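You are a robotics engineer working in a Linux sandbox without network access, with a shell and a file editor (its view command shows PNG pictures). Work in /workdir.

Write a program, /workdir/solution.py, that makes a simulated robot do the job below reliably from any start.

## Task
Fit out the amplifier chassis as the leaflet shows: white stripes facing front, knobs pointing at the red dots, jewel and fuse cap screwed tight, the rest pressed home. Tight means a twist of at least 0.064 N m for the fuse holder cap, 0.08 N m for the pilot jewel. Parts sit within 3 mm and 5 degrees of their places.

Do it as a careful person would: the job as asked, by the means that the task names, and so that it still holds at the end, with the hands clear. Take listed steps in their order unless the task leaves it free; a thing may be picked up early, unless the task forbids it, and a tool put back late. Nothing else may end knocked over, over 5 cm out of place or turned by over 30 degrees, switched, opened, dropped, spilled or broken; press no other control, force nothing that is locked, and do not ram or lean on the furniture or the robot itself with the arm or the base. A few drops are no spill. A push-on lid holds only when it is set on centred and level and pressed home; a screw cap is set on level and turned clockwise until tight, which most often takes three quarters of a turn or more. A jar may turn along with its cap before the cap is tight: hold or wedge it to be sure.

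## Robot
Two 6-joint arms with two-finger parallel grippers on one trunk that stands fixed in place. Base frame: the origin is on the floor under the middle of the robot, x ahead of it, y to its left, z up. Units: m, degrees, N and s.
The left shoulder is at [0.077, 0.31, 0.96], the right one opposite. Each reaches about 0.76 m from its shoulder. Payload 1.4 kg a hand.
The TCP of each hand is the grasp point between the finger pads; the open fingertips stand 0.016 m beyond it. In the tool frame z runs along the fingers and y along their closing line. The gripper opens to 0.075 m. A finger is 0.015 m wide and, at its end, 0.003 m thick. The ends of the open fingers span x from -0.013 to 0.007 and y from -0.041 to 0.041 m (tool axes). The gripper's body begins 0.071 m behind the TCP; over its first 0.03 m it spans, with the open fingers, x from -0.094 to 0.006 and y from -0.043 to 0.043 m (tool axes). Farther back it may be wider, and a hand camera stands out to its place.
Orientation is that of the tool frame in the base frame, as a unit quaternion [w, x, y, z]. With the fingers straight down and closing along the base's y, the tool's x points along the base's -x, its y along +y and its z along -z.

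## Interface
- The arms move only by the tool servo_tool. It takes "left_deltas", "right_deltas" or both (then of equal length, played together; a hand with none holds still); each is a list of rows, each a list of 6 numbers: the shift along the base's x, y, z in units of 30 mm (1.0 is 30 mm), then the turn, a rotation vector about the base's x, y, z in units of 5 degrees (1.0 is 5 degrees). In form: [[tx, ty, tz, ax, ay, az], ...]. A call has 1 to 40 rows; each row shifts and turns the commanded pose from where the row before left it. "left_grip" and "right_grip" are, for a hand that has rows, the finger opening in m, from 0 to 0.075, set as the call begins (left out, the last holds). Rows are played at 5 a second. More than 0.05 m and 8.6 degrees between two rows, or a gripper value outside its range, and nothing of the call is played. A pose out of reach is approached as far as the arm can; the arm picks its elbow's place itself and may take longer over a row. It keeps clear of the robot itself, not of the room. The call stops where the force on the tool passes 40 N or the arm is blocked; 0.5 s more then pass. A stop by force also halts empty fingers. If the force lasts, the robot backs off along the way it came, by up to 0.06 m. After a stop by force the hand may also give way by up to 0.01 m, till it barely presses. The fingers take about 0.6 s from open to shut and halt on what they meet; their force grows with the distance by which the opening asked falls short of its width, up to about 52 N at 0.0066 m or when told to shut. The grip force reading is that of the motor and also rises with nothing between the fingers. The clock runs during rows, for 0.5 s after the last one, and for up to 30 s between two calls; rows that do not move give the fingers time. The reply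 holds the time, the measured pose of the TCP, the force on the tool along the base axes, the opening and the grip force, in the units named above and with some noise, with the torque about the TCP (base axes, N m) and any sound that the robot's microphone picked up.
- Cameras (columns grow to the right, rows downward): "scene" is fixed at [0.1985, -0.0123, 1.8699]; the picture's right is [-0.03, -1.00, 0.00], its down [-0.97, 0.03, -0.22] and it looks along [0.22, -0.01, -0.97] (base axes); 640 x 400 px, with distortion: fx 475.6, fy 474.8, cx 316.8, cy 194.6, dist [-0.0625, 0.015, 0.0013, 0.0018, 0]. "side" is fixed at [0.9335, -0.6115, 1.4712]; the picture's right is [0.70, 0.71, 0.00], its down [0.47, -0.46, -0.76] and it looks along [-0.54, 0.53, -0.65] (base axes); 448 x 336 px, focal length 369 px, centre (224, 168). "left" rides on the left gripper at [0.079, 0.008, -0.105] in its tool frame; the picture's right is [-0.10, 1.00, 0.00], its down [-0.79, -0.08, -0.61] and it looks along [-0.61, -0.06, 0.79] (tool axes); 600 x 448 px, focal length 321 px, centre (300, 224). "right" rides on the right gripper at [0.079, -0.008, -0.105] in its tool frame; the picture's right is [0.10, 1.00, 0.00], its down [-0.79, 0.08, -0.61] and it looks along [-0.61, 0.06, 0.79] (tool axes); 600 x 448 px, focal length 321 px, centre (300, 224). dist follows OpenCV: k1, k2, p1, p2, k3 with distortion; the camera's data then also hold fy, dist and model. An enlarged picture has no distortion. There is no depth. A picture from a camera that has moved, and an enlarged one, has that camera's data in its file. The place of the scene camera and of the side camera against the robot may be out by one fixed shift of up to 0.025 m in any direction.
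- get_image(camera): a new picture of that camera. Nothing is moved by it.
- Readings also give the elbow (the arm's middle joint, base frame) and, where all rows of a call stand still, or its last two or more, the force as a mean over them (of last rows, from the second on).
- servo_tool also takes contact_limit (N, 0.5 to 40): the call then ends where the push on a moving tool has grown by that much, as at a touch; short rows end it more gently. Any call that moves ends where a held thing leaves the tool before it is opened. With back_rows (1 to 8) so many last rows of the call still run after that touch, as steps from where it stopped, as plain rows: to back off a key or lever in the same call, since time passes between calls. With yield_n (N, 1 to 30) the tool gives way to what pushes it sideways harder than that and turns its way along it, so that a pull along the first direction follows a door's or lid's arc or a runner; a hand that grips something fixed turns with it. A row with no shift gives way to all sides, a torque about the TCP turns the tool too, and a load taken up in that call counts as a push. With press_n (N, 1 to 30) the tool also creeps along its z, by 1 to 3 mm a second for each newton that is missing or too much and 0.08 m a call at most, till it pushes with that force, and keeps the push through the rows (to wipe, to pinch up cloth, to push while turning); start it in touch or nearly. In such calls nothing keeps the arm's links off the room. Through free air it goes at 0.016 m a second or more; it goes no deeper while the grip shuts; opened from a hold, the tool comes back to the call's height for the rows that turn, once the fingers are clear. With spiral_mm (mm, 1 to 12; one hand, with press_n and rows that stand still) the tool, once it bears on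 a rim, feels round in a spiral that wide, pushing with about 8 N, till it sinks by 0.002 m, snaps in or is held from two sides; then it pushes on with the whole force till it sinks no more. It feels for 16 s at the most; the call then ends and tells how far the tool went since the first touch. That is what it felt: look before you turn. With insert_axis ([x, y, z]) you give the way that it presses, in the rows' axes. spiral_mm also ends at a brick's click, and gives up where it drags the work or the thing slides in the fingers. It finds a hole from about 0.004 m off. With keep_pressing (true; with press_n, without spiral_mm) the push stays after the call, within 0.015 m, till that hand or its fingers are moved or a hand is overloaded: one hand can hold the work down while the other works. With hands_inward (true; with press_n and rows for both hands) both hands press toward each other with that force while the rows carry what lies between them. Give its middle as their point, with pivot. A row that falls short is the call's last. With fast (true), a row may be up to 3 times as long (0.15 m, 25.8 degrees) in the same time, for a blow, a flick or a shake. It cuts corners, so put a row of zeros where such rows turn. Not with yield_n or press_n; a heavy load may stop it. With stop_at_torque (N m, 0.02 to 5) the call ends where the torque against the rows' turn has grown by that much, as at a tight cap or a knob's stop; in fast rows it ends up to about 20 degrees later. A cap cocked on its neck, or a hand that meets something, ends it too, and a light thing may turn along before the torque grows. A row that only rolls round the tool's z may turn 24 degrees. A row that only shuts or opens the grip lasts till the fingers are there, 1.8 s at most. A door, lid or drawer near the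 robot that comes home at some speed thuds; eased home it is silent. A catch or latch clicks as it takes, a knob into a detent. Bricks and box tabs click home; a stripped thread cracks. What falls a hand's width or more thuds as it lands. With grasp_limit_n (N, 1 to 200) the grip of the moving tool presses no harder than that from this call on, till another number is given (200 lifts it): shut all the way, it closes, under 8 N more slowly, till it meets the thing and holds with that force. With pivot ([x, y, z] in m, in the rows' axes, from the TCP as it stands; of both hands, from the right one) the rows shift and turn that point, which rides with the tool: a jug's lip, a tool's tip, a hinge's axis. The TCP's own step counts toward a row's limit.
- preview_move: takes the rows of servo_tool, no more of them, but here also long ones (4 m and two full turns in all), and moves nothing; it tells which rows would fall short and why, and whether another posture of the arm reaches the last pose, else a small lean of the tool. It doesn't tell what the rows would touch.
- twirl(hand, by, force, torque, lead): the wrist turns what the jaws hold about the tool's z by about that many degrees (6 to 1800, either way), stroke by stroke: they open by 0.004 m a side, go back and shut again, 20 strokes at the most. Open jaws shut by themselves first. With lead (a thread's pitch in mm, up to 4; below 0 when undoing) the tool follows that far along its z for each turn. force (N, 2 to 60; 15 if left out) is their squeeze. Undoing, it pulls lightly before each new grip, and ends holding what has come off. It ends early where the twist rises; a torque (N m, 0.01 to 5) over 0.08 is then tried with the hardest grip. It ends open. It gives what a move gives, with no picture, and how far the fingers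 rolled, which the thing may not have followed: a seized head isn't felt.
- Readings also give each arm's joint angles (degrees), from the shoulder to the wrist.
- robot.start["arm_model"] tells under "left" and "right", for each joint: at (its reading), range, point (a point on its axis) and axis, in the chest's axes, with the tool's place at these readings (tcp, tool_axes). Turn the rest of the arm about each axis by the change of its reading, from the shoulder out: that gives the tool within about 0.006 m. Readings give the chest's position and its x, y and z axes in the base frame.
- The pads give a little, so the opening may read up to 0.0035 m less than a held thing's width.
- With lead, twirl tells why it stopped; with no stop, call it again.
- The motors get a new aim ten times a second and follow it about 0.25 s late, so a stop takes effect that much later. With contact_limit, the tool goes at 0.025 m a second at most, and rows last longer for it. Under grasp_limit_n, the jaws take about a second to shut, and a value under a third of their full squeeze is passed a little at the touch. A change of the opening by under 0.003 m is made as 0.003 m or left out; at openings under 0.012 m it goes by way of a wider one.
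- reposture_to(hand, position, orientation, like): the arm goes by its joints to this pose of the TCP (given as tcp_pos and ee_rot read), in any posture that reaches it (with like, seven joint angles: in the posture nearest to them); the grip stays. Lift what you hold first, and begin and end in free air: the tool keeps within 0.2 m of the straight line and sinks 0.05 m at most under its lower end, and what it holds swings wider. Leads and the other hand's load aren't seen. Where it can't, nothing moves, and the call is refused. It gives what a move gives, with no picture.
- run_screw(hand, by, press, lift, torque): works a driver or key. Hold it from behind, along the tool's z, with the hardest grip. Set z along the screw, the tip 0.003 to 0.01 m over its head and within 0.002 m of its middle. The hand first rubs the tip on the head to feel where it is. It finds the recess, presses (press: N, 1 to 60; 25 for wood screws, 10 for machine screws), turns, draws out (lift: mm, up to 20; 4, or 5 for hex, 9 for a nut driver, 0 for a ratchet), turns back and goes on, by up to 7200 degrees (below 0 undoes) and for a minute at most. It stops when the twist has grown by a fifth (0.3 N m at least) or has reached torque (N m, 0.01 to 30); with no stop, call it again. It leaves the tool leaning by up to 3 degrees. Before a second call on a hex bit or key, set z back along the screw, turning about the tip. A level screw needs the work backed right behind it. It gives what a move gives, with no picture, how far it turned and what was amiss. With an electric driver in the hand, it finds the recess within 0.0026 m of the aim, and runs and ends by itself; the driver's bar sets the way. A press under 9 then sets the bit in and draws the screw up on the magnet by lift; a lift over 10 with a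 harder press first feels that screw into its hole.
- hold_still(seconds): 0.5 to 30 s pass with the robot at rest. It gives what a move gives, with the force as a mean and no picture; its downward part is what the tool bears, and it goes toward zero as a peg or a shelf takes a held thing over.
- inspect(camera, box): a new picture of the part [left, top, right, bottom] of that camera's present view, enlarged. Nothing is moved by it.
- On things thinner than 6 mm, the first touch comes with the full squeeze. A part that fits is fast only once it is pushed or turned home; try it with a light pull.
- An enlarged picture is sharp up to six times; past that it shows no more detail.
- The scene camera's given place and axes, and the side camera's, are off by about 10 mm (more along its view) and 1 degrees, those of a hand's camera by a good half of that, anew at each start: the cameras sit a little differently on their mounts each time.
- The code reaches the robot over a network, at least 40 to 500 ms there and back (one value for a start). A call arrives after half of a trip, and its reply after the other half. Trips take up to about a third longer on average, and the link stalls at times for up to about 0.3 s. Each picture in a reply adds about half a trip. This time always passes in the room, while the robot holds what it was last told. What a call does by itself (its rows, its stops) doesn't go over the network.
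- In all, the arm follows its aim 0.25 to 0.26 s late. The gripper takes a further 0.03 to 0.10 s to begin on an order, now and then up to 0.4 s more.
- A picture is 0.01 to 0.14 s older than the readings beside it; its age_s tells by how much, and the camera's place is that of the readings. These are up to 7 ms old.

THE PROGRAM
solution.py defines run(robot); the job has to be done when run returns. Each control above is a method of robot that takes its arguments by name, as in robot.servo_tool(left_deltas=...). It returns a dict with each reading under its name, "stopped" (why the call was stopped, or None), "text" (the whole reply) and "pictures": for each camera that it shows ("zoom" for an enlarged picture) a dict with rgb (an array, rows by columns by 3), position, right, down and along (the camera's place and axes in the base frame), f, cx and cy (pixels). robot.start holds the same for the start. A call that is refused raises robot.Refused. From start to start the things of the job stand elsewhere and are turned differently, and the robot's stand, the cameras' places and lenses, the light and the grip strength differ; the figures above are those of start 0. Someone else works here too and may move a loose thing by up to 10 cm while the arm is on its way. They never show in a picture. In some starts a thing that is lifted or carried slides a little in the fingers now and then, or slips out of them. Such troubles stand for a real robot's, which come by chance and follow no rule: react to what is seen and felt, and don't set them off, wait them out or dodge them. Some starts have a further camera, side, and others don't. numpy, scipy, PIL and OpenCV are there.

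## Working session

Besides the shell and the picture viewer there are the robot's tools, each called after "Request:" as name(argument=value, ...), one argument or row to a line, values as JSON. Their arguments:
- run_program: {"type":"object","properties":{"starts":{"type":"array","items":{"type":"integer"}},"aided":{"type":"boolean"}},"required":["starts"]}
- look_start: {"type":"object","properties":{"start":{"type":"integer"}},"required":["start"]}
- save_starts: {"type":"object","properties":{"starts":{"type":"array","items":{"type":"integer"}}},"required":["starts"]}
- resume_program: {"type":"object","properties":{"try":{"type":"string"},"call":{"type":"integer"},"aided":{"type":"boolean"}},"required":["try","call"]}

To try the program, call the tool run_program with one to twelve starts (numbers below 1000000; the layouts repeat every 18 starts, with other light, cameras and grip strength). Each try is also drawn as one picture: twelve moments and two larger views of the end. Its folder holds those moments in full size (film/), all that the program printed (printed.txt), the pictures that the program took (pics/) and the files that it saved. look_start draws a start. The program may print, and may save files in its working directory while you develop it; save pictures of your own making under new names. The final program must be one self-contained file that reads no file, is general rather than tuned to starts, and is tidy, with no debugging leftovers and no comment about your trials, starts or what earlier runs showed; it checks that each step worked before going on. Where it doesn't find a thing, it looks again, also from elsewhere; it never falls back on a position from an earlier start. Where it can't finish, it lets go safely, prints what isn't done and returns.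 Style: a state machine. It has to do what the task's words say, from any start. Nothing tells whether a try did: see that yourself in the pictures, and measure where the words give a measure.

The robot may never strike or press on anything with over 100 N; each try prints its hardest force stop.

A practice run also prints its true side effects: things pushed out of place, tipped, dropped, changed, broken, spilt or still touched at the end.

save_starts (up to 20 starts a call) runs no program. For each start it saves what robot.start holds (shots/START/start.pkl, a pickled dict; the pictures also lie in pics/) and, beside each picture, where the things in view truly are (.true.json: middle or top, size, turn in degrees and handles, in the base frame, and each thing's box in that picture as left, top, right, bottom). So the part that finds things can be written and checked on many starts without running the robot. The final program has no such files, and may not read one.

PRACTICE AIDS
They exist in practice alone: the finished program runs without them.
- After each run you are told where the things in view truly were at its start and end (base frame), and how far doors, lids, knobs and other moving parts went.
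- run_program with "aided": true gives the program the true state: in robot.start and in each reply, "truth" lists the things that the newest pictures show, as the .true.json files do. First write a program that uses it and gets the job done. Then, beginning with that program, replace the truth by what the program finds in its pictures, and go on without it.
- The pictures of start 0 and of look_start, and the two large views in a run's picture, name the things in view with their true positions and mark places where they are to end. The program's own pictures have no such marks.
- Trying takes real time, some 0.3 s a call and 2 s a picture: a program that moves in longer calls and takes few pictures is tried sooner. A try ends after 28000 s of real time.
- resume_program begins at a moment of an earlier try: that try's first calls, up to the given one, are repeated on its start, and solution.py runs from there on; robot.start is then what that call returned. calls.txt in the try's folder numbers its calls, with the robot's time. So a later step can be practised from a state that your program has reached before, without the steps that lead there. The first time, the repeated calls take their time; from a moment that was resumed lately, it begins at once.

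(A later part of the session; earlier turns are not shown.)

```bash
cd /workdir; cat src/60_plan.py src/58_hold.py
```

```text
# ---------------------------------------------------------------------------------------------
# Choosing how to take a part. Costs are rough risks: about 1 for a tight spot, 2 for a put-down.
# ---------------------------------------------------------------------------------------------

PUT_DOWN = 2.0


def spun(pose, step):
    """The pose, turned about its own z in steps all the way round."""
    return pose[..., None, :, :] @ turn(2, np.arange(0, 360, step) * DEG)


def rate(arm, tools, widths, solids, rise=0.0):
    """The cost of bringing the tool to each pose, with its fingers round these widths, and of then raising it."""
    shape, widths = tools.shape[:-2], np.broadcast_to(widths, tools.shape[:-2]).ravel()
    tools = tools.reshape(-1, 4, 4)
    able, room = np.flatnonzero(tools[:, 2, 2] < -.15), np.full(len(tools), np.pi)
    for before, after in [(shift(z=rise), np.eye(4)), (np.eye(4), shift(z=-STANDOFF)), (np.eye(4), np.eye(4))]:
        q = arm.model.motor_angles(before @ tools[able] @ after, exact=False)
        room[able] = np.minimum(room[able], joint_room(q))
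        able, q = able[room[able] > 3 * DEG], q[room[able] > 3 * DEG]
    body = np.concatenate([carry_balls(tools[able], BODY), arm_balls(arm.model.base, q)[:, -2:]], 1)
    backed = carry_balls(tools[able] @ shift(z=-STANDOFF), BODY)
    body = np.minimum(clearance(body, [*solids, arm.beam]), clearance(backed, [arm.beam]))
    able, body = able[body > 3 * MM], body[body > 3 * MM]
    narrow, wide = (clearance(carry_balls(tools[able], finger_balls(widths[able] + margin)), solids, 6 * MM)
                    for margin in (3 * MM, 10 * MM))
    costs = np.full(len(tools), np.inf)
    costs[able] = np.where(narrow > -.5 * MM, (4 * DEG / room[able]) ** 2 + np.exp(1 - body / (4 * MM))
                           + 1.2 * np.exp(-np.abs(narrow) / (1.5 * MM)) + np.clip(.2 - wide / (6 * MM), 0, .8), np.inf)
    return costs.reshape(shape)


@dataclass
class Grasps:
    """Ways to hold a part: poses of the tool in the part's frame, the widths between the fingers and their costs."""
    tools: np.ndarray
    widths: np.ndarray
    costs: np.ndarray

    @classmethod
    def of(cls, kind):
        rows, depths = [], [(15 * MM, 0), (10 * MM, .1), (6 * MM, .4), (3 * MM, 1.2)]
        holds = [(shift(z=height), width, 0) for height, width in kind.holds]
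        if kind is KNOB:
            holds += [(shift(POINTER_MIDDLE, 0, z * MM) @ turn(2, 90 * DEG), POINTER_LENGTH, .8) for z in (9, 12, 15)]
            holds += [(place @ turn(2, np.pi), *rest) for place, *rest in holds]
        for depth, cost in depths + [(1.5 * MM, 1.5), (0, 1.8)] * (kind is FUSE):
            for roll in turn(2, [0, np.pi]):
                reach = roll @ shift(z=depth - FINGERTIP)
                for slant in np.r_[0:70:7, 70:171 if kind is KNOB else 131:10] * DEG:
                    rows += [(place @ turn(1, np.pi - slant) @ reach, width, cost + more) for place, width, more in holds]
                if kind in (PREAMP, SHIELD):
                    by_its_ends = frame([[0, 0, 1], [1, 0, 0], [0, 1, 0]], (0, 0, kind.length / 2))
                    rows.append((by_its_ends @ reach, kind.length, cost + .4))
        tools, widths, costs = map(np.array, zip(*rows))
        fits = clearance(carry_balls(tools, finger_balls(widths + MM)), kind.bulk) > -.2 * MM
        fits &= clearance(carry_balls(tools, BODY), kind.bulk) > 4 * MM
        return cls(tools[fits], widths[fits], costs[fits])

    def rate(self, arm, poses, solids, rise=0.0):
        """The cost of each grasp (columns) on a part at each pose (rows)."""
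        tools = poses[:, None] @ self.tools
        return rate(arm, tools, self.widths, solids, rise) + self.costs + 4 * tools[..., 2, 1] ** 2

    def failure_costs(self, poses, failures):
        """What it costs that a grasp is much like the tool poses that have failed."""
        offs = [invert(failed) @ poses[:, None] @ self.tools for failed in failures]
        return sum(3 * np.exp(-(length(off[..., :3, 3]) / .015) ** 2 - 6 * (2 - np.abs(off[..., 1, 1]) - off[..., 2, 2]))
                   for off in offs)

    def slant_costs(self, scale):
        """What it costs that the fingers don't point along the part, as they should to push it."""
        slants = np.arccos(np.clip(-self.tools[:, 2, 2], -1, 1))
        return np.where(slants < 88 * DEG, (slants / scale) ** 2, np.inf)


def put_downs(kind, solids):
    """Poses in front of the chassis in which a part can be put down, and which of them are alike."""
    spots = shift(*np.array([(x, y, TABLE) for x in (-.21, -.175) for y in np.arange(-.15, .16, .05)]).T)
    tilts = turn(0, [KNOB_TILT, -KNOB_TILT]) if kind is KNOB else turn(1, [90 * DEG])
    poses = (spun(spots, 30)[:, :, None] @ tilts @ shift(z=-kind.length / 2)).reshape(-1, 4, 4)
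    poses, groups = lowered(kind, poses, []), np.arange(len(poses))
    if kind in (*SMALL, SHIELD):
        standing = spun(spots, 20).reshape(-1, 4, 4)
        alike = np.arange(len(standing)) // (1 if kind is KNOB else 18)
        poses, groups = np.concatenate([poses, standing]), np.r_[groups, len(groups) + alike]
    free = clearance(carry_balls(poses, kind.balls), [solid for solid in solids if solid is not TABLE_TOP]) > .015
    return poses[free], groups[free]


def rate_seats(arm, grasps, socket, solids, step=10):
    """The poses in which a part can go into the socket, and their cost with each grasp."""
    seats = spun(socket.pose(socket.free), step)
    costs = grasps.rate(arm, seats, solids, socket.rim - socket.free + .02) + grasps.slant_costs(75 * DEG)
    return seats, costs + np.abs(heading(seats))[:, None] * (1.5 if socket.kind is KNOB else 0)


def rate_picks(arm, grasps, part, bench):
    """The turns of a resting part about its axis that make no difference, and the cost of each grasp at them."""
    spins = np.eye(4)[None]
    if part.kind is not KNOB:
        spins = spun(turn(2, np.arctan2(-part.pose[2, 1], -part.pose[2, 0])), 10)
    poses = part.pose @ spins
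    return spins, grasps.rate(arm, poses, bench.solids(part), LIFT) + grasps.failure_costs(poses, part.failures)


def plan_carry(arms, grasps, parts, socket, bench):
    """How to take one of the parts, the pose to carry it to, and whether that is in the socket.

    Where no one grasp is good at both ends, the pose is a put-down from which the rest is easier.
    """
    solids = bench.solids()
    picks = [[rate_picks(arm, grasps, part, bench) for arm in arms] for part in parts]
    starts = np.array([[costs for _, costs in row] for row in picks])
    seats = [rate_seats(arm, grasps, socket, solids) for arm in arms]
    targets, table = seats[0][0], np.array([costs for _, costs in seats])
    goals = len(targets)
    if (starts.min(2) + table.min(1)).min() > PUT_DOWN + 1:
        stations, groups = put_downs(socket.kind, solids)
        costs = np.array([grasps.rate(arm, stations, solids, LIFT) for arm in arms])
        targets, direct = np.concatenate([targets, stations]), table
        for _ in range(2):
            onward = np.full(groups.max(initial=0) + 1, np.inf)
            np.minimum.at(onward, groups, (costs + table.min(1)[:, None]).min((0, 2)))
            table = np.concatenate([direct, costs + onward[groups, None] + PUT_DOWN], 1)
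    totals = starts + table.min(1)[:, None]
    if not np.isfinite(totals.min()):
        return None
    which, side, spin, grasp = np.unravel_index(np.argmin(totals), totals.shape)
    target, spin = np.argmin(table[side, :, grasp]), picks[which][side][0][spin]
    trace("plan", socket.kind.name, (socket.kind.middle(parts[which].pose) / MM).round(), arms[side].side, "slant", round(np.degrees(np.arccos(-grasps.tools[grasp, 2, 2]))), "tool", (grasps.tools[grasp, :3, 3] / MM).round(), f"roll {(parts[which].pose @ spin @ grasps.tools[grasp])[2, 1]:.2f} start {starts[which, side, :, grasp].min():.2f} total {totals.min():.2f}", "direct" if target < goals else f"via {(socket.kind.middle(targets[target]) / MM).round()} {targets[target, :3, 2].round(1)}")  #DEV
    hold = Hold(arms[side], parts[which], spin @ grasps.tools[grasp], grasps.widths[grasp])
    return hold, targets[target] @ invert(spin), target < goals


def plan_release(hold, socket, solids):
    """The best pose in the socket for a part as it is held, if any; without a socket, the best put-down."""
    spin = np.eye(4) if hold.part.kind is KNOB else turn(2, np.arctan2(hold.tool[1, 2], hold.tool[0, 2]))
    grasp = Grasps((invert(spin) @ hold.tool)[None], np.array([hold.width]), np.zeros(1))
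    if socket:
        poses, costs = rate_seats(hold.arm, grasp, socket, solids, 2)
        costs += 3 * np.abs(heading(poses @ invert(hold.pose @ spin)))[:, None]
    else:
        poses = put_downs(hold.part.kind, solids)[0]
        costs = grasp.rate(hold.arm, poses, solids, LIFT)
    return poses[np.argmin(costs)] @ invert(spin) if np.isfinite(costs).any() else None


def plan_stroke(arms, grasps, part, angle, bench):
    """How to hold a part in its socket to press it and turn it by an angle, and how much of that one stroke does."""
    step, options = 5, []
    poses, solids = spun(part.pose, step), bench.solids(part)
    for arm in arms:
        costs = grasps.rate(arm, poses, solids) + grasps.slant_costs(50 * DEG)
        worst = costs + grasps.failure_costs(poses, part.failures)
        if part.kind is KNOB:
            worst[1:] = np.inf
        for count in range(1 + min(int(np.ceil(abs(angle) / DEG / step)), 36)):
            worst = np.maximum(worst, np.roll(costs, -int(np.sign(angle)) * count, 0))
            spin, grasp = np.unravel_index(np.argmin(worst), worst.shape)
            done = min(count * step * DEG, abs(angle))
            if np.isfinite(worst.min()) and (done or not angle):
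                hold = Hold(arm, part, turn(2, spin * step * DEG) @ grasps.tools[grasp], grasps.widths[grasp])
                strokes = min(abs(angle), 2 * np.pi) / done if done else 0
                options.append((worst.min() + 1.2 * strokes, hold, np.sign(angle) * done))
    if not options:
        raise Trouble("no way to take hold of it in its socket")
    return min(options, key=lambda option: option[0])[1:]


def plan_drag(arms, grasps, part, bench):
    """An arm, the pose of its shut fingers behind a lying part, and the shift that takes that to a better place."""
    kind, solids, options = part.kind, bench.solids(part), []
    leans = (spun(np.eye(4), 15)[:, None] @ turn(1, np.pi - np.arange(0, 50, 8) * DEG)).reshape(-1, 4, 4)
    for axis in unit(part.pose[:3, 2] * (1, 1, 0)) * np.array([[1], [-1]]):
        tips = np.array([kind.middle(part.pose) - axis * (kind.length / 2 + behind) + np.cross(UP, axis) * aside + UP * above
                         for behind in np.arange(8, 27, 6) * MM for aside in np.array([-.6, -.3, 0, .3, .6]) * kind.radius
                         for above in np.array([-.2, .25]) * kind.radius])
        tools = (shift(*tips.T)[:, None] @ leans @ shift(z=-FINGERTIP)).reshape(-1, 4, 4)
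        starts = np.array([rate(arm, tools, 0, bench.solids()) for arm in arms])
        tools, starts = tools[np.isfinite(starts).any(0)], starts[:, np.isfinite(starts).any(0)]
        for way in carry(turn(2, np.array([0, -6, 6]) * DEG), axis) if len(tools) else ():
            costs = starts + 3 * length(way - axis)
            for distance in np.arange(.025, .13, .025):
                pose, pull = shift(*way * distance) @ part.pose, way * (distance + .008)
                if clearance(carry_balls(pose, kind.balls * (1, 1, 1, .6)), solids) < 0 or kind.middle(pose)[0] < -.22:
                    break
                costs = np.maximum(costs, [rate(arm, shift(*pull) @ tools, 0, solids) for arm in arms])
                side, best = np.unravel_index(np.argmin(costs), costs.shape)
                if np.isfinite(costs.min()):
                    afterwards = min(grasps.rate(arm, spun(pose, 10), solids, LIFT).min() for arm in arms)
                    afterwards = min(afterwards, 10 + 30 * kind.middle(pose)[0])
                    options.append((costs.min() + afterwards + 3 * distance, arms[side], tools[best], pull))
    trace("drag", *[f"{option[0]:.1f}@{(option[3] / MM).round()}" for option in options])  #DEV
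    return min(options, key=lambda option: option[0])[1:] if options else None


# ---------------------------------------------------------------------------------------------
# Handling a part
# ---------------------------------------------------------------------------------------------

STANDOFF = .05
LIFT = .035
HOVER = .021
SCREW_GRIP, SCREW_TORQUE = 30, .11
# A search for a hole: a spiral, wider along the arm, where its joints stick more, and the offsets for each attempt.
SPIRAL = MM * np.pad(np.linspace((2, 1), (5.5, 4.5), 30) * np.sin(np.arange(30)[:, None] * np.pi / 3 + (np.pi / 2, 0)), [(2, 2), (0, 0)])
OFFSETS = .45 * MM * np.sqrt(np.arange(18))[:, None] * np.sin(np.arange(18)[:, None] * 2.4 + (np.pi / 2, 0))
OFFSETS = OFFSETS.reshape(3, 6, 2).swapaxes(0, 1)


@dataclass
class Hold:
    """An arm and the pose of its tool in the frame of a part, which is that wide between the fingers."""
    arm: Arm
    part: Part
    tool: np.ndarray
    width: float
    slack: np.ndarray = 0.0

    @property
    def pose(self):
        """Where the part is while the arm holds it so."""
        return self.arm.tool @ invert(self.tool)

    @property
    def load(self):
        return carry_balls(invert(self.tool), self.part.kind.balls)

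    @property
    def slant(self):
        """The angle between the fingers and the part's axis."""
        return np.arccos(np.clip(-self.tool[2, 2], -1, 1))

    @property
    def loaded(self):
        """Whether the fingers are shut on anything."""
        return self.arm.opening == 0 and self.arm.width > min(self.width / 3, 4 * MM)

    @property
    def gripping(self):
        """Whether they are shut on something of the right width."""
        return self.loaded and -4 * MM < self.arm.width - self.width < 3 * MM

    def centre(self):
        """Takes the part to lie midway between the fingers."""
        inner = invert(self.tool)
        axis, middle = inner[:3, 2], carry(inner, (POINTER_MIDDLE * (self.part.kind is KNOB), 0, 0))
        self.tool = invert(advance(inner, np.r_[0, -middle[1], 0, np.cross(axis, unit(axis * (1, 0, 1)))]))

    def angles(self, poses):
        """The motor angles that hold the part at these poses."""
        return self.arm.model.motor_angles(poses @ self.tool)

    def opening(self, pose, solids):
        """The opening that leaves the fingers as much room from the part at a pose as from what is round it."""
        margins = np.array([12, 10, 8, 6, 4.5, 3]) * MM
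        room = clearance(carry_balls(pose @ self.tool, finger_balls(self.width + margins)), solids)
        return min(self.width + margins[np.argmax(np.minimum(room, margins / 2))], .075)

    def close_in(self, pose, force=200):
        """Brings the open fingers round the part at a pose and shuts them."""
        tool = pose @ self.tool
        self.part.failures.append(tool)
        if self.part.kind is FUSE and not upright(pose):
            tool = shift(z=-2.5 * MM) @ tool  # so thin a part is taken with the fingertips on the ground
        self.arm.approach(tool, tool[:3, 2], (.036, .023, .011, 0))
        if self.arm.settle(tool) < 4 * MM:
            self.arm.grip(0, force)
        trace(f"  grip {self.arm.width / MM:.1f} of {self.width / MM:.1f} off", (gap(tool, self.arm.tool) / np.repeat([MM, DEG], 3)).round(1))  #DEV
        if not self.gripping:
            raise Trouble("the fingers missed the part")
        self.part.failures.pop()

    def lift(self, height):
        """Raises the hand; tells whether the part came along."""
        start = self.arm.tool
        self.arm.glide(shift(z=height) @ start)
        return self.arm.tool[2, 3] > start[2, 3] + 8 * MM and self.loaded

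    def carry_to(self, pose, solids):
        """Takes the part to a pose, if possible along a low arch, from which it would not fall far."""
        arm, goal, along = self.arm, self.angles(pose), np.linspace(0, 1, 13)[:, None]
        poses = arm.model.tool(arm.q + along * (goal - arm.q)) @ invert(self.tool)
        middles = self.part.kind.middle(poses)
        straighten = middles[0] + along * (middles[-1] - middles[0]) - middles
        bulges = [np.sqrt(4 * along * (1 - along)) * (x, 0, z) for z in np.arange(.015, .14, .02) for x in (0, -.05, .05, -.1)]
        arm.move(goal, solids, self.load, preferred=[self.angles(shift(*(straighten + bulge).T) @ poses)[1:-1] for bulge in bulges])

    def let_go(self, solids):
        if self.arm.opening == 0:
            self.width = max(self.width, self.arm.width + MM)
        self.arm.grip(max(self.opening(self.pose, solids), self.arm.opening))
        self.arm.glide(self.arm.tool @ shift(z=-STANDOFF), .09)

    def bear(self, poses, forces, **options):
        """Leads the part through poses while it bears with these forces on whatever it meets."""
        rows = zip(self.angles(poses), np.broadcast_to(forces, (len(poses), 3)), poses[:, :3, 3])
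        aims = [q + self.slack + self.arm.give(q, force, point) for q, force, point in rows]
        self.arm.play(self.arm.steps_through(aims), **options)

    def axes(self, pose):
        """Level directions at a pose: away from the arm's base, and across that."""
        out = unit((pose - self.arm.model.base)[:3, 3] * (1, 1, 0))
        return out, np.cross(UP, out)

    def feel(self, rim, offsets):
        """Rubs the part lightly on the rim of a hole, in a spiral round each offset in turn, till it drops."""
        self.slack = self.arm.approach(rim @ self.tool, -UP, (.013, .007, .0035))
        for offset in offsets:
            places = (offset + SPIRAL) @ np.array(self.axes(rim))
            self.bear(shift(*places.T) @ rim, np.outer(np.minimum(np.arange(len(places)) * .75, 1.5), -UP))
            off = gap(rim, self.pose)
            trace("    rubbed", (offset / MM).round(1), (off[:3] / MM).round(1))  #DEV
            if off[2] < -2.5 * MM or length(off[:2]) > 4 * MM:
                break

    def sink(self, seat):
        """Wriggles the part down toward its seat, bearing harder where it sticks."""
        across = self.axes(seat)[1]
        for force in (1.5, 4, 8):
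            last = np.inf
            while MM < (height := self.pose[2, 3] - seat[2, 3]) < last - .5 * MM:
                last, step = height, np.clip(height / 6, MM, 3 * MM)
                places = (self.pose[:3, 3] + seat[:3, 3] + UP * height) / 2 - np.outer([1, 2, 3], UP * step)
                self.bear(frame(seat[:3, :3], places), np.outer([.4, -.4, 0], across) - UP * force)
                trace(f"    sink {force} N", (self.pose[:3, 3] - seat[:3, 3] * (1, 1, 0)).round(4) / MM)  #DEV
            if np.isfinite(last):
                self.bear(np.array([self.pose] * 2), 0)  # the arm bends under the push, and reads too low till that ends
                trace("    eased", (self.pose[:3, 3] - seat[:3, 3] * (1, 1, 0)).round(4) / MM)  #DEV

    def swing(self, pose, start, end, force=0.0, **options):
        """Turns the hand about the axis of the part at a pose, from one angle to another, bearing down on it."""
        turns = np.linspace(start, end, int(abs(end - start) / (8 * DEG)) + 2)[1:]
        self.bear(pose @ turn(2, turns), -UP * force, **options)

    def twist(self, angle):
        """Turns the part in its socket by just that angle."""
        pose, start, end = self.part.pose, 0, angle
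        for _ in range(3):
            if abs(end - start) > .6 * DEG:
                self.swing(pose, start, end, 1)
                start, end = end, end + wrap(heading(pose) + angle - heading(self.pose))
                trace(f"    twist left {(end - start) / DEG:.1f}")  #DEV
        self.part.pose = pose @ turn(2, angle)

    def resists(self, pose, stroke):
        """Turns the part on till its twist rises; tells whether it did so at once."""
        try:
            self.swing(pose, 0, stroke, 2, stop_at_torque=SCREW_TORQUE)
        except Stopped as stop:
            trace(f"    stopped at {wrap(heading(self.pose) - heading(pose)) / DEG:.0f}", stop)  #DEV
            return "torque" in str(stop) and abs(wrap(heading(self.pose) - heading(pose))) < 25 * DEG
        return False

    def press(self, forces=(16, 21, 26, 31, 36, 41)):
        """Pushes the part down, harder each time; tells whether it snapped in."""
        q, foot, snaps = self.arm.q, self.pose[:3, 3], self.arm.snaps
        for force in forces:
            try:
                self.arm.shove(q, force, foot)
            except Stopped as stop:  #DEV
                trace("    stopped", stop)  #DEV
                break  #DEV
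            except Stopped:
                break
            trace(f"    pressed z {self.pose[2, 3] / MM:.1f}")  #DEV
            if self.arm.snaps > snaps:
                break
        return self.arm.snaps > snaps

    def stays_put(self):
        """Whether the part stands a light pull; it is set back down in any case."""
        pose, self.slack = self.pose, 0.0
        self.bear(np.array([pose] * 3), UP * 4)
        rise = self.pose[2, 3] - pose[2, 3]
        self.bear(np.array([pose] * 3), -UP * 2)
        trace(f"    pull rise {rise / MM:.1f}")  #DEV
        return rise < 3 * MM and self.gripping
```

```bash
cd /workdir; cat src/30_room.py src/40_parts.py
```

```text
# ---------------------------------------------------------------------------------------------
# What stands in the arms' way
# ---------------------------------------------------------------------------------------------

TABLE, TRAY = -58 * MM, -42 * MM


@dataclass
class Solid:
    """A box, widened all round its own z by a radius; a cylinder is such a box without width."""
    pose: np.ndarray
    half: np.ndarray
    radius: float = 0.0

    @classmethod
    def box(cls, low, high, pose=np.eye(4)):
        low, high = np.array(low) * MM, np.array(high) * MM
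        return cls(pose @ shift(*(low + high) / 2), (high - low) / 2)

    @classmethod
    def cylinder(cls, pose, radius, foot, top):
        return cls(pose @ shift(z=(foot + top) / 2), np.array([0, 0, (top - foot) / 2]), radius)

    def moved(self, motion):
        return Solid(motion @ self.pose, self.half, self.radius)

    def distance(self, points):
        x, y, z = np.moveaxis(np.abs((points - self.pose[:3, 3]) @ self.pose[:3, :3]) - self.half, -1, 0)
        side = np.hypot(np.maximum(x, 0), np.maximum(y, 0)) + np.minimum(np.maximum(x, y), 0) - self.radius
        return np.hypot(np.maximum(side, 0), np.maximum(z, 0)) + np.minimum(np.maximum(side, z), 0)

    def corners(self, margin=0.0):
        signs = np.array([(x, y, z) for x in (-1, 1) for y in (-1, 1) for z in (-1, 1)])
        rim = (self.radius + margin) * np.c_[np.cos(np.arange(12) * 30 * DEG), np.sin(np.arange(12) * 30 * DEG), np.zeros(12)]
        return carry(self.pose, ((signs * (self.half + (0, 0, margin)))[:, None] + rim).reshape(-1, 3))

    def top(self):
        return carry(self.pose, self.half * [(1, 1, 1), (1, -1, 1), (-1, -1, 1), (-1, 1, 1)])

    def bounds(self):
        axes = np.abs(self.pose[:3, :3])
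        reach = axes @ self.half + self.radius * np.hypot(axes[:, 0], axes[:, 1])
        return self.pose[:3, 3] - reach, self.pose[:3, 3] + reach


def clearance(balls, solids, horizon=.02):
    """The least distance, up to the horizon, between each set of balls (x, y, z, radius) and the solids."""
    flat = balls.reshape(-1, 4)
    least = np.full(len(flat), float(horizon))
    if len(flat):
        low, high = (flat[:, :3] - flat[:, 3:] - horizon).T.copy(), (flat[:, :3] + flat[:, 3:] + horizon).T.copy()
        lowest, highest = low.min(1), high.max(1)
        for solid in solids:
            start, end = solid.bounds()
            if (lowest < end).all() and (highest > start).all():
                near = np.flatnonzero((low[2] < end[2]) & (low[1] < end[1]) & (high[1] > start[1])
                                      & (low[0] < end[0]) & (high[0] > start[0]))
                least[near] = np.minimum(least[near], solid.distance(flat[near, :3]) - flat[near, 3])
    return least.reshape(balls.shape[:-1]).min(-1, initial=horizon)


def carry_balls(poses, balls):
    centres = carry(poses, balls[..., :3])
    return np.concatenate([centres, np.broadcast_to(balls[..., 3:], centres.shape[:-1] + (1,))], -1)


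# Balls that fill a finger (y from its pad outwards) and the rest of the hand, in the tool's frame.
FINGER = MM * np.array([(x, radius, z, radius) for z, radius, row in [
    (14.5, 1.5, (5.5, 1, -3.5)), (11, 2, (5, -7)), (7, 2.5, (4.5, -3, -10)), (-1, 3.5, (3.5, -7, -17)),
    (-11, 5, (2, -12, -25)), (-23, 7, (0, -17, -34)), (-38, 11, (-4, -26, -48)), (-55, 14, (-7, -32, -57, -82)),
] for x in row])
KNUCKLES = MM * np.array([(x, y, -73, 19) for x in (-9, -34, -59, -83) for y in (-26, 0, 26)])
BODY = np.vstack([KNUCKLES, MM * np.array([
    (-44, 0, -105, 35), (-44, 0, -135, 35), (-44, 0, -166, 44), (5, 0, -122, 15), (30, 0, -125, 15),
    (56, 0, -128, 15), (88, 0, -128, 26), (80, 0, -112, 21)])])
FINGERTIP = 16 * MM


def finger_balls(opening):
    finger = FINGER + np.multiply.outer(opening, [(0, .5, 0, 0)])
    return np.concatenate([finger, finger * (1, -1, 1, 1)], -2)


def arm_balls(base, q):
    """Balls along the upper arm, the forearm and the wrist."""
    _, upper, fore, pitch, *_ = link_frames(q)
    rows = [(upper, (.09, .18), .06), (fore, (0, .06, .12, .18), .055), (pitch, (0, .06), .05)]
    return np.concatenate([carry_balls(base @ link, np.array([(0, 0, z, radius) for z in heights]))
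                           for link, heights, radius in rows], -2)


# The chassis: where its sockets are, how high they stand and how wide they are.
OCTAL_SOCKETS = [(60, 50), (60, -12), (60, -74), (-12, 125)]
NOVAL_SOCKETS = [(-2, 20), (-2, -43), (-2, -106)]
SHAFTS = [(-62, -12), (-62, -74), (-62, -136)]
PILOT, FUSE_HOLDER = (-62, 75), (-68, 150)
TABLE_TOP = Solid.box((-275, -700, -200), (250, 700, -58))
PLATE = Solid.box((-100, -180, -58), (100, 180, 0))
LEAFLET = Solid.box((0, -215, 0), (100, 215, 400), shift(.128, 0, TABLE) @ turn(1, 15 * DEG))
FITTINGS = [Solid.box((27, 93, 0), (97, 173, 62)), Solid.box((33, -174, 0), (91, -117, 50))] + [
    Solid.cylinder(shift(x * MM, y * MM), radius * MM, 0, height * MM) for places, radius, height in [
        (OCTAL_SOCKETS, 17, 12.5), (NOVAL_SOCKETS, 11.2, 9), (SHAFTS, 4, 14), ([PILOT], 8, 10), ([FUSE_HOLDER], 7, 10),
    ] for x, y in places]
CHASSIS = [TABLE_TOP, PLATE, LEAFLET] + FITTINGS
# The beam that carries the arms, in the robot's frame, with the room that the robot keeps from it.
BEAM = Solid.box((-100, -430, 760), (180, 430, 875))


# ---------------------------------------------------------------------------------------------
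# The parts: what they look like. A part's frame has its origin in the middle of its foot and z
# along its axis; its stripe faces -x, and a knob points along x.
# ---------------------------------------------------------------------------------------------

# Colours against that of the top plate, as logarithms: brightness, red over green and green over
# blue, each with its spread; last, the share of the pixels that show the surroundings instead.
MATERIALS = {
    "table": ((-.27, .15, .25), (.11, .04, .05), 0),
    "shaded table": ((-.55, .19, .32), (.22, .05, .06), 0),
    "tray": ((-.35, -.16, -.16), (.11, .04, .035), .1),
    "shaded tray": ((-.6, -.18, -.16), (.2, .04, .04), 0),
    "plate": ((-.1, 0, .01), (.18, .025, .03), 0),
    "black": ((-1.45, -.02, -.02), (.35, .1, .1), .1),
    "brown": ((-.9, .46, .28), (.35, .11, .13), .1),
    "blue": ((-.9, -.45, -.56), (.3, .14, .15), .1),
    "red": ((-.95, 1.2, -.07), (.3, .35, .07), .1),
    "wine": ((-1.15, .72, -.04), (.35, .2, .07), .1),
    "glossy wine": ((-.7, .45, -.04), (.55, .35, .07), .2),
    "white": ((-.03, 0, -.04), (.2, .035, .04), .1),
    "silver": ((-.1, -.01, -.04), (.3, .06, .08), .3),
    "chrome": ((-.7, .06, .05), (.5, .1, .14), .4),
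    "anode": ((-.95, .03, .02), (.35, .05, .06), .15),
    "glass": ((-1, .08, .12), (.35, .1, .14), .4),
}
GROUND = {"table": .3, "shaded table": .2, "tray": .2, "shaded tray": .15}
NAMES = list(MATERIALS)
CIRCLE = np.exp(2j * np.pi * np.arange(32) / 32)


def polygon(half, step=3.0):
    """Points round a polygon, as complex numbers, from the corners of its left half."""
    corners = [complex(x, y) for x, y in half] + [complex(x, -y) for x, y in reversed(half)]
    return np.concatenate([np.linspace(a, b, int(np.ceil(abs(b - a) / step)), endpoint=False)
                           for a, b in zip(corners, corners[1:] + corners[:1])])


def loft(*rows, section=CIRCLE, step=3.0):
    """Faces and edges of a body; each row (height, radius, material) in millimetres ends one band.

    A face is its middle, its normal times its area, and its material. An edge is its middle, its
    span, the normals on its two sides, whether it always shows, and its material.
    """
    rings, materials, seams = [(rows[0][0], 0)], [], []
    for z, radius, material in [*rows, (rows[-1][0], 0, rows[-1][2])]:
        count = int(np.ceil(np.hypot(z - rings[-1][0], radius - rings[-1][1]) / step))
        rings += list(np.linspace(rings[-1], (z, radius), count + 1)[1:])
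        materials += [NAMES.index(material.rstrip("|"))] * count
        seams += [material] * count
    heights, radii = np.array(rings).T[..., None]
    here = MM * np.stack(np.broadcast_arrays(radii * section.real, radii * section.imag, heights), -1)
    beside = np.roll(here, -1, 1)
    areas = np.cross(beside[1:] - here[:-1], here[1:] - beside[:-1]) / 2
    normals = unit(areas)
    materials = np.broadcast_to(np.array(materials)[:, None, None], areas.shape[:2] + (1,))
    faces = np.concatenate([(here[1:] + here[:-1] + beside[1:] + beside[:-1]) / 4, areas, materials], -1)
    edges = []
    seams = (np.array(seams[1:]) != np.array(seams[:-1]))[:, None, None]
    for start, end, one, other, seam, material in [
            (here[:-1], here[1:], normals, np.roll(normals, 1, 1), False, materials),
            (here[1:-1], beside[1:-1], normals[1:], normals[:-1], seams, materials[1:])]:
        sharp = seam | ((one * other).sum(-1, keepdims=True) < .8)
        edges.append(np.concatenate([(start + end) / 2, end - start, one, other, sharp, material], -1).reshape(-1, 14))
    edges = np.vstack(edges)
    return faces.reshape(-1, 7), edges[edges[:, 13] != NAMES.index("anode")]


def disc(z, radius):
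    """A thin mica disc in a tube: only its rim shows."""
    return np.zeros((0, 7)), loft((z, radius, "white"), (z + .1, 0, "white"), step=99)[1]


class Kind:
    """A kind of part, in millimetres.

    `bodies` are what it looks like, `bulk` and `opaque` cylinders (foot, top, radius) that it fills and
    that can't be seen through, `mark` its most telling material and where that is, and `holds` the
    heights at which it can be gripped, with its width there.
    """

    def __init__(self, name, bodies, bulk, opaque, mark, holds):
        self.name, self.mark, self.holds = name, mark, MM * np.array(holds)
        self.faces, self.edges = (np.vstack(arrays) for arrays in zip(*bodies))
        self.length, self.radius = MM * bulk[-1][1], MM * max(radius for *_, radius in bulk)
        self.bulk, self.opaque = ([Solid.cylinder(np.eye(4), MM * radius, MM * foot, MM * top) for foot, top, radius in rows]
                                  for rows in (bulk, opaque))
        self.profile = MM * np.array([(z, radius) for foot, top, radius in bulk
                                      for z in np.linspace(foot, top, 2 + int(top - foot) // 4)])

    def solids(self, pose):
        return [solid.moved(pose) for solid in self.bulk]

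    @property
    def balls(self):
        """Balls that fill the part."""
        heights = np.linspace(.6 * self.radius, self.length - .6 * self.radius, 1 + int(self.length / self.radius))
        return np.array([(0, 0, z, 1.15 * self.radius) for z in heights])

    def middle(self, pose):
        return carry(pose, (0, 0, self.length / 2))

    def flipped(self, pose):
        return pose @ shift(z=self.length) @ turn(1, np.pi)


RECTIFIER = Kind("rectifier tube", [
    loft((0, 4.2, "black"), (11, 4.2, "black"), (11, 15.8, "brown"), (33, 15.8, "brown"), (33, 14.3, "brown"),
         (47, 18.4, "glass"), (93, 18.4, "glass"), (102.5, 15, "chrome"), (107.5, 8, "chrome"), (109, 0, "chrome")),
    loft((46, 8, "anode"), (88, 8, "anode")), disc(45, 15.5), disc(89.3, 15.5),
], [(0, 11, 4.2), (11, 43, 16), (43, 99, 18.5), (99, 109, 13)], [(11, 33, 15.8), (46, 88, 7), (93, 102, 15)], ("brown", 22),
    [(22, 31.6), (58, 36.8), (70, 36.8), (83, 36.8)])
POWER = Kind("power tube", [
    loft((0, 4.2, "black"), (11, 4.2, "black"), (11, 15.8, "black"), (33, 15.8, "black"), (33, 14.2, "black"),
         (73.5, 14.2, "glass"), (83.5, 11.5, "chrome"), (88, 6, "chrome"), (89, 0, "chrome")),
    loft((46, 6.5, "anode"), (69, 6.5, "anode")), disc(45, 12), disc(69.7, 12),
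], [(0, 11, 4.2), (11, 33, 16), (33, 80, 14.3), (80, 89, 10)], [(11, 33, 15.8), (46, 69, 6), (73.5, 83, 12)], ("black", 22),
    [(23, 31.6), (48, 28.4), (57, 28.4), (66, 28.4)])
PREAMP = Kind("preamp tube", [
    loft((7, 8.5, "glass"), (9, 10.3, "glass"), (45, 10.3, "glass"), (51, 8, "chrome"), (54.3, 1.5, "chrome"),
         (57, 1.2, "glass")),
    loft((19.5, 4.8, "anode"), (37.5, 4.8, "anode")), disc(18.7, 8.5), disc(38.3, 8.5),
], [(0, 7, 4), (7, 50, 10.4), (50, 57, 4)], [(19.5, 37.5, 4.5), (45, 51, 8.5)], ("anode", 28.5),
    [(20, 20.6), (29, 20.6), (38, 20.6)])
SHIELD = Kind("tube shield", [
    loft((.2, 12, "anode"), (0, 13.4, "silver"), (8, 13.4, "silver"), (11, 13.4, "silver|"), (60.5, 13.4, "silver"),
         (62, 13.2, "silver|"), (62, 5, "silver"), (62, 0, "chrome")),
], [(0, 62, 13.5)], [(0, 62, 13.4)], ("silver", 31), [(12, 26.8), (26, 26.8), (40, 26.8), (52, 26.8)])
CAPACITOR = Kind("can capacitor", [
    loft((0, 4.2, "black"), (10, 4.2, "black"), (10, 17.4, "blue"), (77.8, 17.4, "blue"), (80, 15.7, "blue"),
         (80, 13.5, "blue"), (80, 0, "white")),
], [(0, 10, 4.2), (10, 80, 17.5)], [(10, 79, 17.2)], ("blue", 45), [(36, 34.8), (52, 34.8), (68, 34.8)])
BULB = Kind("pilot bulb", [
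    loft((0, 4.5, "chrome"), (9, 4.5, "chrome"), (9, 6, "white"), (20, 6, "white"), (24, 4.4, "white"), (26, 1.5, "white")),
], [(0, 9, 4.5), (9, 26, 6)], [(9, 22, 5.5)], ("white", 18), [(15, 12), (17.5, 12), (20, 12)])
FUSE = Kind("mains fuse", [
    loft((0, 3.1, "chrome"), (6, 3.1, "chrome"), (26.5, 3.1, "glass"), (32, 3.1, "chrome")),
], [(0, 32, 3.1)], [(26, 32, 3)], ("chrome", 29), [(16, 6.2), (23, 6.2), (26.5, 6.2), (29.5, 6.2)])
CAP = Kind("fuse holder cap", [
    loft((0, 9.7, "black"), (18.7, 9.7, "black"), (20, 8.6, "black")),
], [(0, 20, 9.5)], [(0, 19, 9.3)], ("black", 10), [(10, 19), (14, 19)])
JEWEL = Kind("pilot jewel", [
    loft((.2, 9, "black"), (0, 11.8, "chrome"), (12, 11.8, "chrome"), (12, 10.3, "chrome"), (24, 10.3, "red"),
         (29.5, 7.7, "red"), (31.5, 4, "red"), (32, 0, "red")),
], [(0, 12, 12), (12, 32, 10.3)], [(0, 12, 11.8), (12, 26, 9.5)], ("red", 21), [(8, 23.6), (11, 23.6), (20, 20.6)])
KNOB = Kind("pointer knob", [
    loft((0, 3, "black"), (0, 10.5, "wine"), (4, 10.5, "wine"), (4, 7, "wine"), (10.5, 7, "wine")),
    loft((5, 1, "wine"), (17.4, 1, "wine"), (17.4, 0, "glossy wine"), section=polygon([(18.7, .8), (0, 5.9), (-13.8, 4.7)])),
    loft((17.6, 1, "white"), (17.7, 1, "white"), section=polygon([(18.7, .85), (1, .85)])),
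], [(0, 6.5, 10.5), (6.5, 18, 7)], [(0, 4, 10.5), (4, 10, 6.5), (10, 17, 4)], ("wine", 11), [(12, 14), (14, 14), (16, 14)])
TRAY_KIND = Kind("tray", [loft((15.9, 1, "tray"), (16, 1, "tray"), section=polygon([(137.5, 92.5), (-137.5, 92.5)], 8), step=.1)],
                 [(0, 16, 1)], [], ("tray", 16), [])

# The heights between which a part's white stripe runs, and how far that is from its axis.
STRIPES = {RECTIFIER: (15, 30, 16.4), POWER: (15, 30, 16.4), CAPACITOR: (18, 68, 18)}
STRIPE_WIDTH = 4 * MM
THREADED = (CAP, JEWEL)
KEYED = (*STRIPES, KNOB)
SMALL = (BULB, FUSE, CAP, JEWEL, KNOB)
# The length of a knob's pointer, how far its middle is from the axis, and how far a knob on its side is tilted.
POINTER_LENGTH, POINTER_MIDDLE, KNOB_TILT = 33 * MM, 2.45 * MM, 108 * DEG
KINDS = {kind.name: kind for kind in (CAPACITOR, RECTIFIER, POWER, SHIELD, JEWEL, KNOB, PREAMP, CAP, BULB, FUSE)}  #DEV
```

```bash
cd /workdir; cat src/45_sight.py
```

```text
# ---------------------------------------------------------------------------------------------
# Finding parts in pictures
# ---------------------------------------------------------------------------------------------

LEANING = np.sin(14 * DEG)  # a lying part that slopes more than this rests on something at one end


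def hidden(points, eye, solids, balls=()):
    """Which of the points the solids or the balls hide from the eye."""
    rays = unit(eye - points)
    probes = points[:, None] + rays[:, None] * 1.5 * MM * 1.18 ** np.arange(30)[:, None]
    blocked = clearance(np.concatenate([probes, 0 * probes[..., :1]], -1), solids, 0) < -.4 * MM
    if len(balls):
        toward = balls[:, :3] - points[:, None]
        ahead = np.clip((toward * rays[:, None]).sum(-1), 0, length(eye - points)[:, None] - .04)
        blocked |= (length(toward - ahead[..., None] * rays[:, None]) < balls[:, 3] + 1.5 * MM).any(1)
    return blocked


class Picture:
    """A view, prepared for matching: its edges, and the odds of each material against the bare ground."""

    def __init__(self, view, white, balls=()):
        self.view, self.balls, self.maps = view, balls, {}
        self.white = white  #DEV
        self.shown = cv2.erode(view.rgb.any(-1).astype(np.uint8), np.ones((5, 5), np.uint8)).astype(np.float32)
        logs = np.log(cv2.GaussianBlur(view.rgb.astype(np.float32), (0, 0), .8) / np.float32(white) + .05)
        self.colours = logs @ np.float32([[1 / 3, 1, 0], [1 / 3, -1, 1], [1 / 3, 0, -1]])
        slopes = cv2.Sobel(self.colours, -1, 1, 0, scale=1 / 8) + 1j * cv2.Sobel(self.colours, -1, 0, 1, scale=1 / 8)
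        doubled = (slopes ** 2).sum(-1)
        doubled *= self.shown / (np.abs(doubled) + np.float32(.03 ** 2))
        self.edges = np.dstack([doubled.real, doubled.imag])
        plate = np.full_like(self.shown, .01)
        view.paint(plate, PLATE.top(), .6)
        self.ground = sum(share * self.density(name) for name, share in GROUND.items()) + plate * self.density("plate") + .05

    def density(self, name):
        mean, spread, _ = map(np.float32, MATERIALS[name])
        return (1 + (((self.colours - mean) / spread) ** 2).sum(-1) / 6) ** -4.5 / np.float32(14 * spread.prod())

    def edge_map(self, blur):
        if blur not in self.maps:
            sharp = cv2.GaussianBlur(self.edges, (0, 0), blur)
            self.maps[blur] = (sharp - cv2.GaussianBlur(sharp, (0, 0), 2.5 * blur)) * (1 + .6 * blur)
        return self.maps[blur]

    def odds(self, name):
        if name not in self.maps:
            share = MATERIALS[name][2]
            self.maps[name] = np.clip(np.log(share + (1 - share) * self.density(name) / self.ground), -2, 2) * self.shown / 2
        return self.maps[name]

    def read(self, image, points):
        pixels = self.view.project(points).astype(np.float32)
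        return cv2.remap(image, pixels, None, cv2.INTER_LINEAR)


class Look:
    """What a picture should show of a part near some pose: stretches of edge and patches of material."""

    def __init__(self, picture, kind, pose, solids=None, patches=150):
        self.picture, view = picture, picture.view
        eye = carry(invert(pose), view.eye)
        self.scale = view.focal / max(view.depth(kind.middle(pose)), .03)

        areas = np.maximum((kind.faces[:, 3:6] * unit(eye - kind.faces[:, :3])).sum(1), 0)
        chosen = np.searchsorted(np.cumsum(areas), (np.arange(patches) + .5) * areas.sum() / patches)
        faces = kind.faces[chosen]
        rays = unit(eye - kind.edges[:, :3])
        one, other = (kind.edges[:, 6:9] * rays).sum(1) > 0, (kind.edges[:, 9:12] * rays).sum(1) > 0
        edges = kind.edges[(one != other) | (one & (kind.edges[:, 12] > 0))]

        points = np.vstack([faces[:, :3], edges[:, :3]])
        outer = ~hidden(points, eye, kind.opaque)
        placed = carry(pose, points)
        pixels = view.project(placed)
        seen = outer & view.shows(pixels, 2) & (picture.read(picture.shown, placed[None])[0] > .9)
        if solids is not None:
            seen[seen] = ~hidden(placed[seen], view.eye, solids, picture.balls)
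        self.share = seen[:patches].sum() / max(outer[:patches].sum(), 1)
        faces, self.patch = faces[seen[:patches]], areas.sum() / patches
        normals, rays = unit(faces[:, 3:6]), unit(eye - faces[:, :3])
        mirrors_ground = (2 * (normals * rays).sum(1)[:, None] * normals - rays) @ pose[2, :3] < 0
        self.faces = faces[~mirrors_ground | (faces[:, 6] != NAMES.index("silver"))]
        edges = edges[seen[patches:]]
        spans = (view.project(carry(pose, edges[:, :3] + edges[:, 3:6])) - pixels[patches:][seen[patches:]]) @ (1, 1j)
        weights = -spans ** 2 / np.maximum(np.abs(spans), 1e-6) / self.scale
        self.points, self.weights = edges[:, :3], np.c_[weights.real, weights.imag]
        self.span, self.area = np.abs(weights).sum(), len(faces) * self.patch

    def edge_support(self, poses, blur):
        """The length of the part's edges that the picture bears out, at each of these poses."""
        if not len(self.points):
            return np.zeros(len(poses))
        image = self.picture.edge_map(2 ** int(np.clip(np.log2(blur * self.scale) + .5, 0, 3)))
        return np.einsum("nmk,mk->n", self.picture.read(image, carry(poses, self.points)), self.weights)

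    def colour_support(self, poses):
        """The area of the part that has the right colours, less that which has wrong ones."""
        support = np.zeros(len(poses))
        for material in np.unique(self.faces[:, 6]):
            points = carry(poses, self.faces[self.faces[:, 6] == material, :3])
            support += self.picture.read(self.picture.odds(NAMES[int(material)]), points).sum(1)
        return support * self.patch


@dataclass
class Match:
    """A fitted pose, with how well edges and colours agree (up to about 1) and how much was in sight."""
    pose: np.ndarray
    score: float
    edges: float
    colours: float
    share: float


def fit(kind, guess, spread, pictures, solids=(), rest=None, colour=100.0, rounds=4):
    """The pose near the guess that suits the pictures best.

    Each row of `spread` is a shift and a turn about the part's middle by which the guess may be off.
    `rest`, if given, lowers poses onto what lies under them.
    """
    random = np.random.default_rng(0)
    spread, middle = np.asarray(spread, float), shift(z=kind.length / 2)
    mean, root = np.zeros(len(spread)), np.eye(len(spread))

    def poses(draws):
        moved = advance(guess @ middle, draws @ spread) @ invert(middle)
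        return rest(moved) if rest else moved

    for stage in range(rounds):
        looks = [Look(picture, kind, poses(mean[None])[0], solids) for picture in pictures]
        for _ in range(3):
            draws = mean + np.vstack([0 * mean, random.normal(size=(150 if stage else 600, len(mean))) @ root])
            tried = poses(draws)
            blur = .3 * np.sqrt(carry(tried, [(0, 0, 0), (0, 0, kind.length)])[..., :2].var(0).sum() / 4)
            scores = sum(look.edge_support(tried, blur) + colour * look.colour_support(tried) for look in looks)
            scores -= 2 * MM * (draws ** 2).sum(1) + (2.5 * kind.middle(tried)[:, 2] if rest else 0)
            best = draws[np.argsort(-scores)[:20]]
            mean = best[:3].mean(0)
            root = np.linalg.cholesky(.8 * (best - mean).T @ (best - mean) / len(best) + .2 * root.T @ root).T
    return judge(kind, poses(mean[None])[0], pictures, solids, colour)


def judge(kind, pose, pictures, solids=(), colour=100.0, blur=.3 * MM):
    looks = [Look(picture, kind, pose, solids) for picture in pictures]
    edges = sum(look.edge_support(pose[None], blur)[0] for look in looks)
    colours = sum(look.colour_support(pose[None])[0] for look in looks)
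    return Match(pose, edges + colour * colours, edges / max(sum(look.span for look in looks), 1e-6),
                 colours / max(sum(look.area for look in looks), 1e-9), max(look.share for look in looks))


def upright(pose):
    return abs(pose[2, 2]) > .9


def level(points, floors):
    """The height of what lies under each point: the table or one of these boxes."""
    heights = np.full(points.shape[:-1], TABLE)
    for floor in floors:
        over = (np.abs((points - floor.pose[:3, 3]) @ floor.pose[:3, :2]) < floor.half[:2] - 1.5 * MM).all(-1)
        heights[over] = np.maximum(heights[over], floor.pose[2, 3] + floor.half[2])
    return heights


def lowered(kind, poses, floors):
    """The poses, lowered or raised till the part touches what lies under it."""
    axis = poses[..., None, None, :3, 2]
    across = unit(np.cross(axis, (1e-6, 0, 1)))
    angles = np.array([-50, -25, 0, 25, 50, 180])[:, None] * DEG
    under = np.cos(angles) * np.cross(axis, across) + np.sin(angles) * across
    points = poses[..., None, None, :3, 3] + axis * kind.profile[:, None, :1] + under * kind.profile[:, None, 1:]
    return shift(z=(level(points, floors) - points[..., 2]).max((-1, -2))) @ poses


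def leanings(kind, pose, floors):
    """Poses near that of a lying part in which it would lean on the edge of a floor: foot down, and foot up."""
    axis = unit(pose[:3, 2] * (1, 1, 0))
    middles = kind.middle(pose) + np.outer(np.linspace(-.24, .24, 9) * kind.length, axis)
    yaws = np.arctan2(axis[1], axis[0]) + np.array([-20, 0, 20, 160, 180, 200]) * DEG
    poses = shift(*middles.T)[:, None, None] @ turn(2, yaws)[:, None] @ turn(1, np.arange(25, 91, 5) * DEG)
    poses = poses.reshape(-1, *poses.shape[2:]) @ shift(z=-kind.length / 2)
    groups = []
    for poses in (lowered(kind, poses, floors), lowered(kind, kind.flipped(poses), floors)):
        lowest = kind.middle(poses)[..., 2].argmin(1)
        poses = poses[lowest > 0, lowest[lowest > 0]]
        groups.append(poses[np.abs(poses[:, 2, 2]) > LEANING])
    return groups


def freedom(kind, pose, distance, angle):
    """The ways in which a resting part may be off a pose, for `fit`."""
    rows = [(distance, 0, 0, 0, 0, 0), (0, distance, 0, 0, 0, 0)]
    if not upright(pose):
        rows.append((0, 0, 0, *unit(np.cross(pose[:3, 2], UP)) * angle * (1.3 if kind is SHIELD or abs(pose[2, 2]) > LEANING else .2)))
    if not upright(pose) or kind is KNOB:
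        rows.append((0, 0, 0, 0, 0, angle))
    return rows


def rough_scores(kind, poses, picture, bare):
    """Colour support of many poses at once, where the mask `bare` is set, regardless of what hides what."""
    areas = length(kind.faces[:, 3:6])
    faces = kind.faces[np.searchsorted(np.cumsum(areas), (np.arange(144) + .5) * areas.sum() / 144)]
    rays = unit(carry(invert(poses), picture.view.eye))
    scores = np.zeros(len(poses))
    for material in np.unique(faces[:, 6]):
        own = faces[faces[:, 6] == material]
        odds = picture.read(cv2.blur(picture.odds(NAMES[int(material)]) * bare, (3, 3)), carry(poses, own[:, :3]))
        scores += (odds * np.maximum(rays @ unit(own[:, 3:6]).T, 0)).sum(1)
    return scores


def stances(kind, step=15):
    """The ways in which a part can come to rest, at all headings that make a difference."""
    yaws = turn(2, np.arange(0, 360, step) * DEG)
    if kind is KNOB:
        return np.concatenate(yaws @ turn(0, [0, KNOB_TILT, -KNOB_TILT, np.pi])[:, None])
    return np.concatenate([yaws[:1], yaws @ turn(1, 90 * DEG)])


def candidates(kind, picture, bare, floors):
    """Resting poses of a part that the picture suggests, the likeliest first."""
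    view, (material, height) = picture.view, kind.mark
    scale = view.focal / view.depth(view.on_level(view.size / 2, TABLE))
    marks = cv2.GaussianBlur(np.maximum(picture.odds(material), 0) * bare, (0, 0), .5 * kind.radius * scale)
    step = max(1, round(.3 * kind.radius * scale))
    coarse = marks[::step, ::step]
    order = np.argsort(-coarse.ravel())[:320]
    pixels = step * np.c_[order % coarse.shape[1], order // coarse.shape[1]][coarse.ravel()[order] > .08]
    if not len(pixels):
        return
    poses = []
    for stance in stances(kind):
        rise = max(stance[2, 2] * height * MM, kind.radius)
        ground = level(view.on_level(pixels, TRAY + rise), floors)
        spots = view.on_level(pixels, ground[:, None] + rise)
        poses.append(shift(*spots.T) @ stance @ shift(z=-height * MM))
    poses = np.concatenate(poses)
    poses = poses[np.argsort(-rough_scores(kind, poses, picture, bare))[:4000]]
    middles = kind.middle(poses)
    while len(poses):
        yield poses[0]
        turned = (np.abs(poses[:, :3, 2] @ poses[0, :3, 2]) < .7) & (kind is not KNOB)
        others = turned | (length(middles - middles[0]) > max(kind.length / 2, 1.5 * kind.radius))
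        poses, middles = poses[others], middles[others]


def fit_resting(kind, guess, pictures, solids, floors):
    """Fits a part that stands or lies on something, trying it also the other ways round."""
    def rest(poses):
        return lowered(kind, poses, floors)

    def fitted(pose):
        return fit(kind, pose, freedom(kind, pose, 4 * MM, 10 * DEG), pictures, solids, rest)

    def best_of(match, groups, margin=1):
        starts = [max(poses, key=lambda pose: judge(kind, pose, pictures, solids, blur=MM).score) for poses in groups if len(poses)]
        return max([match, *map(fitted, starts)], key=lambda other: other.score * (margin if other is match else 1))

    match = fitted(guess)
    if kind is KNOB:
        return best_of(match, np.split(rest(shift(*kind.middle(match.pose)) @ stances(kind, 20) @ shift(z=-kind.length / 2)), 4))
    others, (x, y, z) = [kind.flipped(match.pose)], match.pose[:3, 2]
    if upright(guess):
        return best_of(match, [others]) if kind is SHIELD else match
    if abs(z) > .1 and kind is not SHIELD:
        flat = shift(*kind.middle(match.pose)) @ turn(2, np.arctan2(y, x)) @ turn(1, 90 * DEG) @ shift(z=-kind.length / 2)
        others += [flat, kind.flipped(flat)]
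    match = best_of(match, [[pose] for pose in others])
    match = best_of(match, leanings(kind, match.pose, floors), 1.2)
    if kind is SHIELD and wrong_way_round(match.pose, pictures, solids):
        return fitted(kind.flipped(match.pose))
    return match


def wall(pose, eye, radius, heights, angles):
    """A grid of points on the wall of a part, at angles from where that faces the eye; and those angles in its frame."""
    x, y, _ = carry(invert(pose), eye)
    angles = np.arctan2(y, x) + angles
    points = np.broadcast_arrays(radius * np.cos(angles), radius * np.sin(angles), heights[:, None])
    return carry(pose, np.stack(points, -1)), angles


def wrong_way_round(pose, pictures, solids):
    """Whether the bead that runs round a shield near its open end shows at the other end instead."""
    evidence = 0
    for picture in pictures:
        view = picture.view
        points = wall(pose, view.eye, SHIELD.radius, np.linspace(0, SHIELD.length, 125), np.linspace(-50, 50, 21) * DEG)[0]
        grey = np.log(picture.read(cv2.GaussianBlur(view.rgb.mean(-1, np.float32), (0, 0), .7), points) + 10)
        ripples = np.abs(grey[:-6] + grey[6:] - 2 * grey[3:-3])
        beads = points[[18, -19]]
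        seen = view.shows(view.project(beads), 8) & ~hidden(beads.reshape(-1, 3), view.eye, solids, picture.balls).reshape(2, -1)
        seen = seen.all(0) & (abs(unit(view.eye - SHIELD.middle(pose)) @ pose[:3, 2]) < .93)
        if seen.sum() > 8:
            foot, top = (np.median(rows[11:22, seen].max(0)) + .02 for rows in (ripples, ripples[::-1]))
            evidence += np.log(top / foot)
    trace(f"  bead {-evidence:.1f}") if len(pictures) > 1 else 0  #DEV
    return bool(evidence > .6)


def stripe_turn(kind, pose, picture, solids):
    """The turn about its axis that a part has beyond its pose, going by its white stripe; None if that does not show."""
    foot, top, radius = MM * np.array(STRIPES[kind])
    step = .5 * DEG
    points, angles = wall(pose, picture.view.eye, radius, np.linspace(foot, top, 15), np.arange(-160, 161) * step)
    whiteness = np.median(np.log(picture.read(picture.view.rgb, points).min(-1) + 8.0), 0)
    rise, width = whiteness[10:] - whiteness[:-10], round(STRIPE_WIDTH / radius / step)
    response = np.minimum(rise[:-width], -rise[width:])
    response[hidden(points[7], picture.view.eye, solids, picture.balls)[5 + width // 2:][:len(response)]] = 0
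    places = np.arange(len(response))
    weights = np.maximum(response - .5 * response.max(), 0) * (np.abs(places - np.argmax(response)) < 12)
    trace(f"  stripe {response.max():.2f} at {(np.argmax(response) + 5 + width / 2 - 160) / 2:.1f}")  #DEV
    if response.max() < .4:
        return None
    return wrap(angles[0] + (np.average(places, weights=weights) + 5 + width / 2) * step - np.pi)
```

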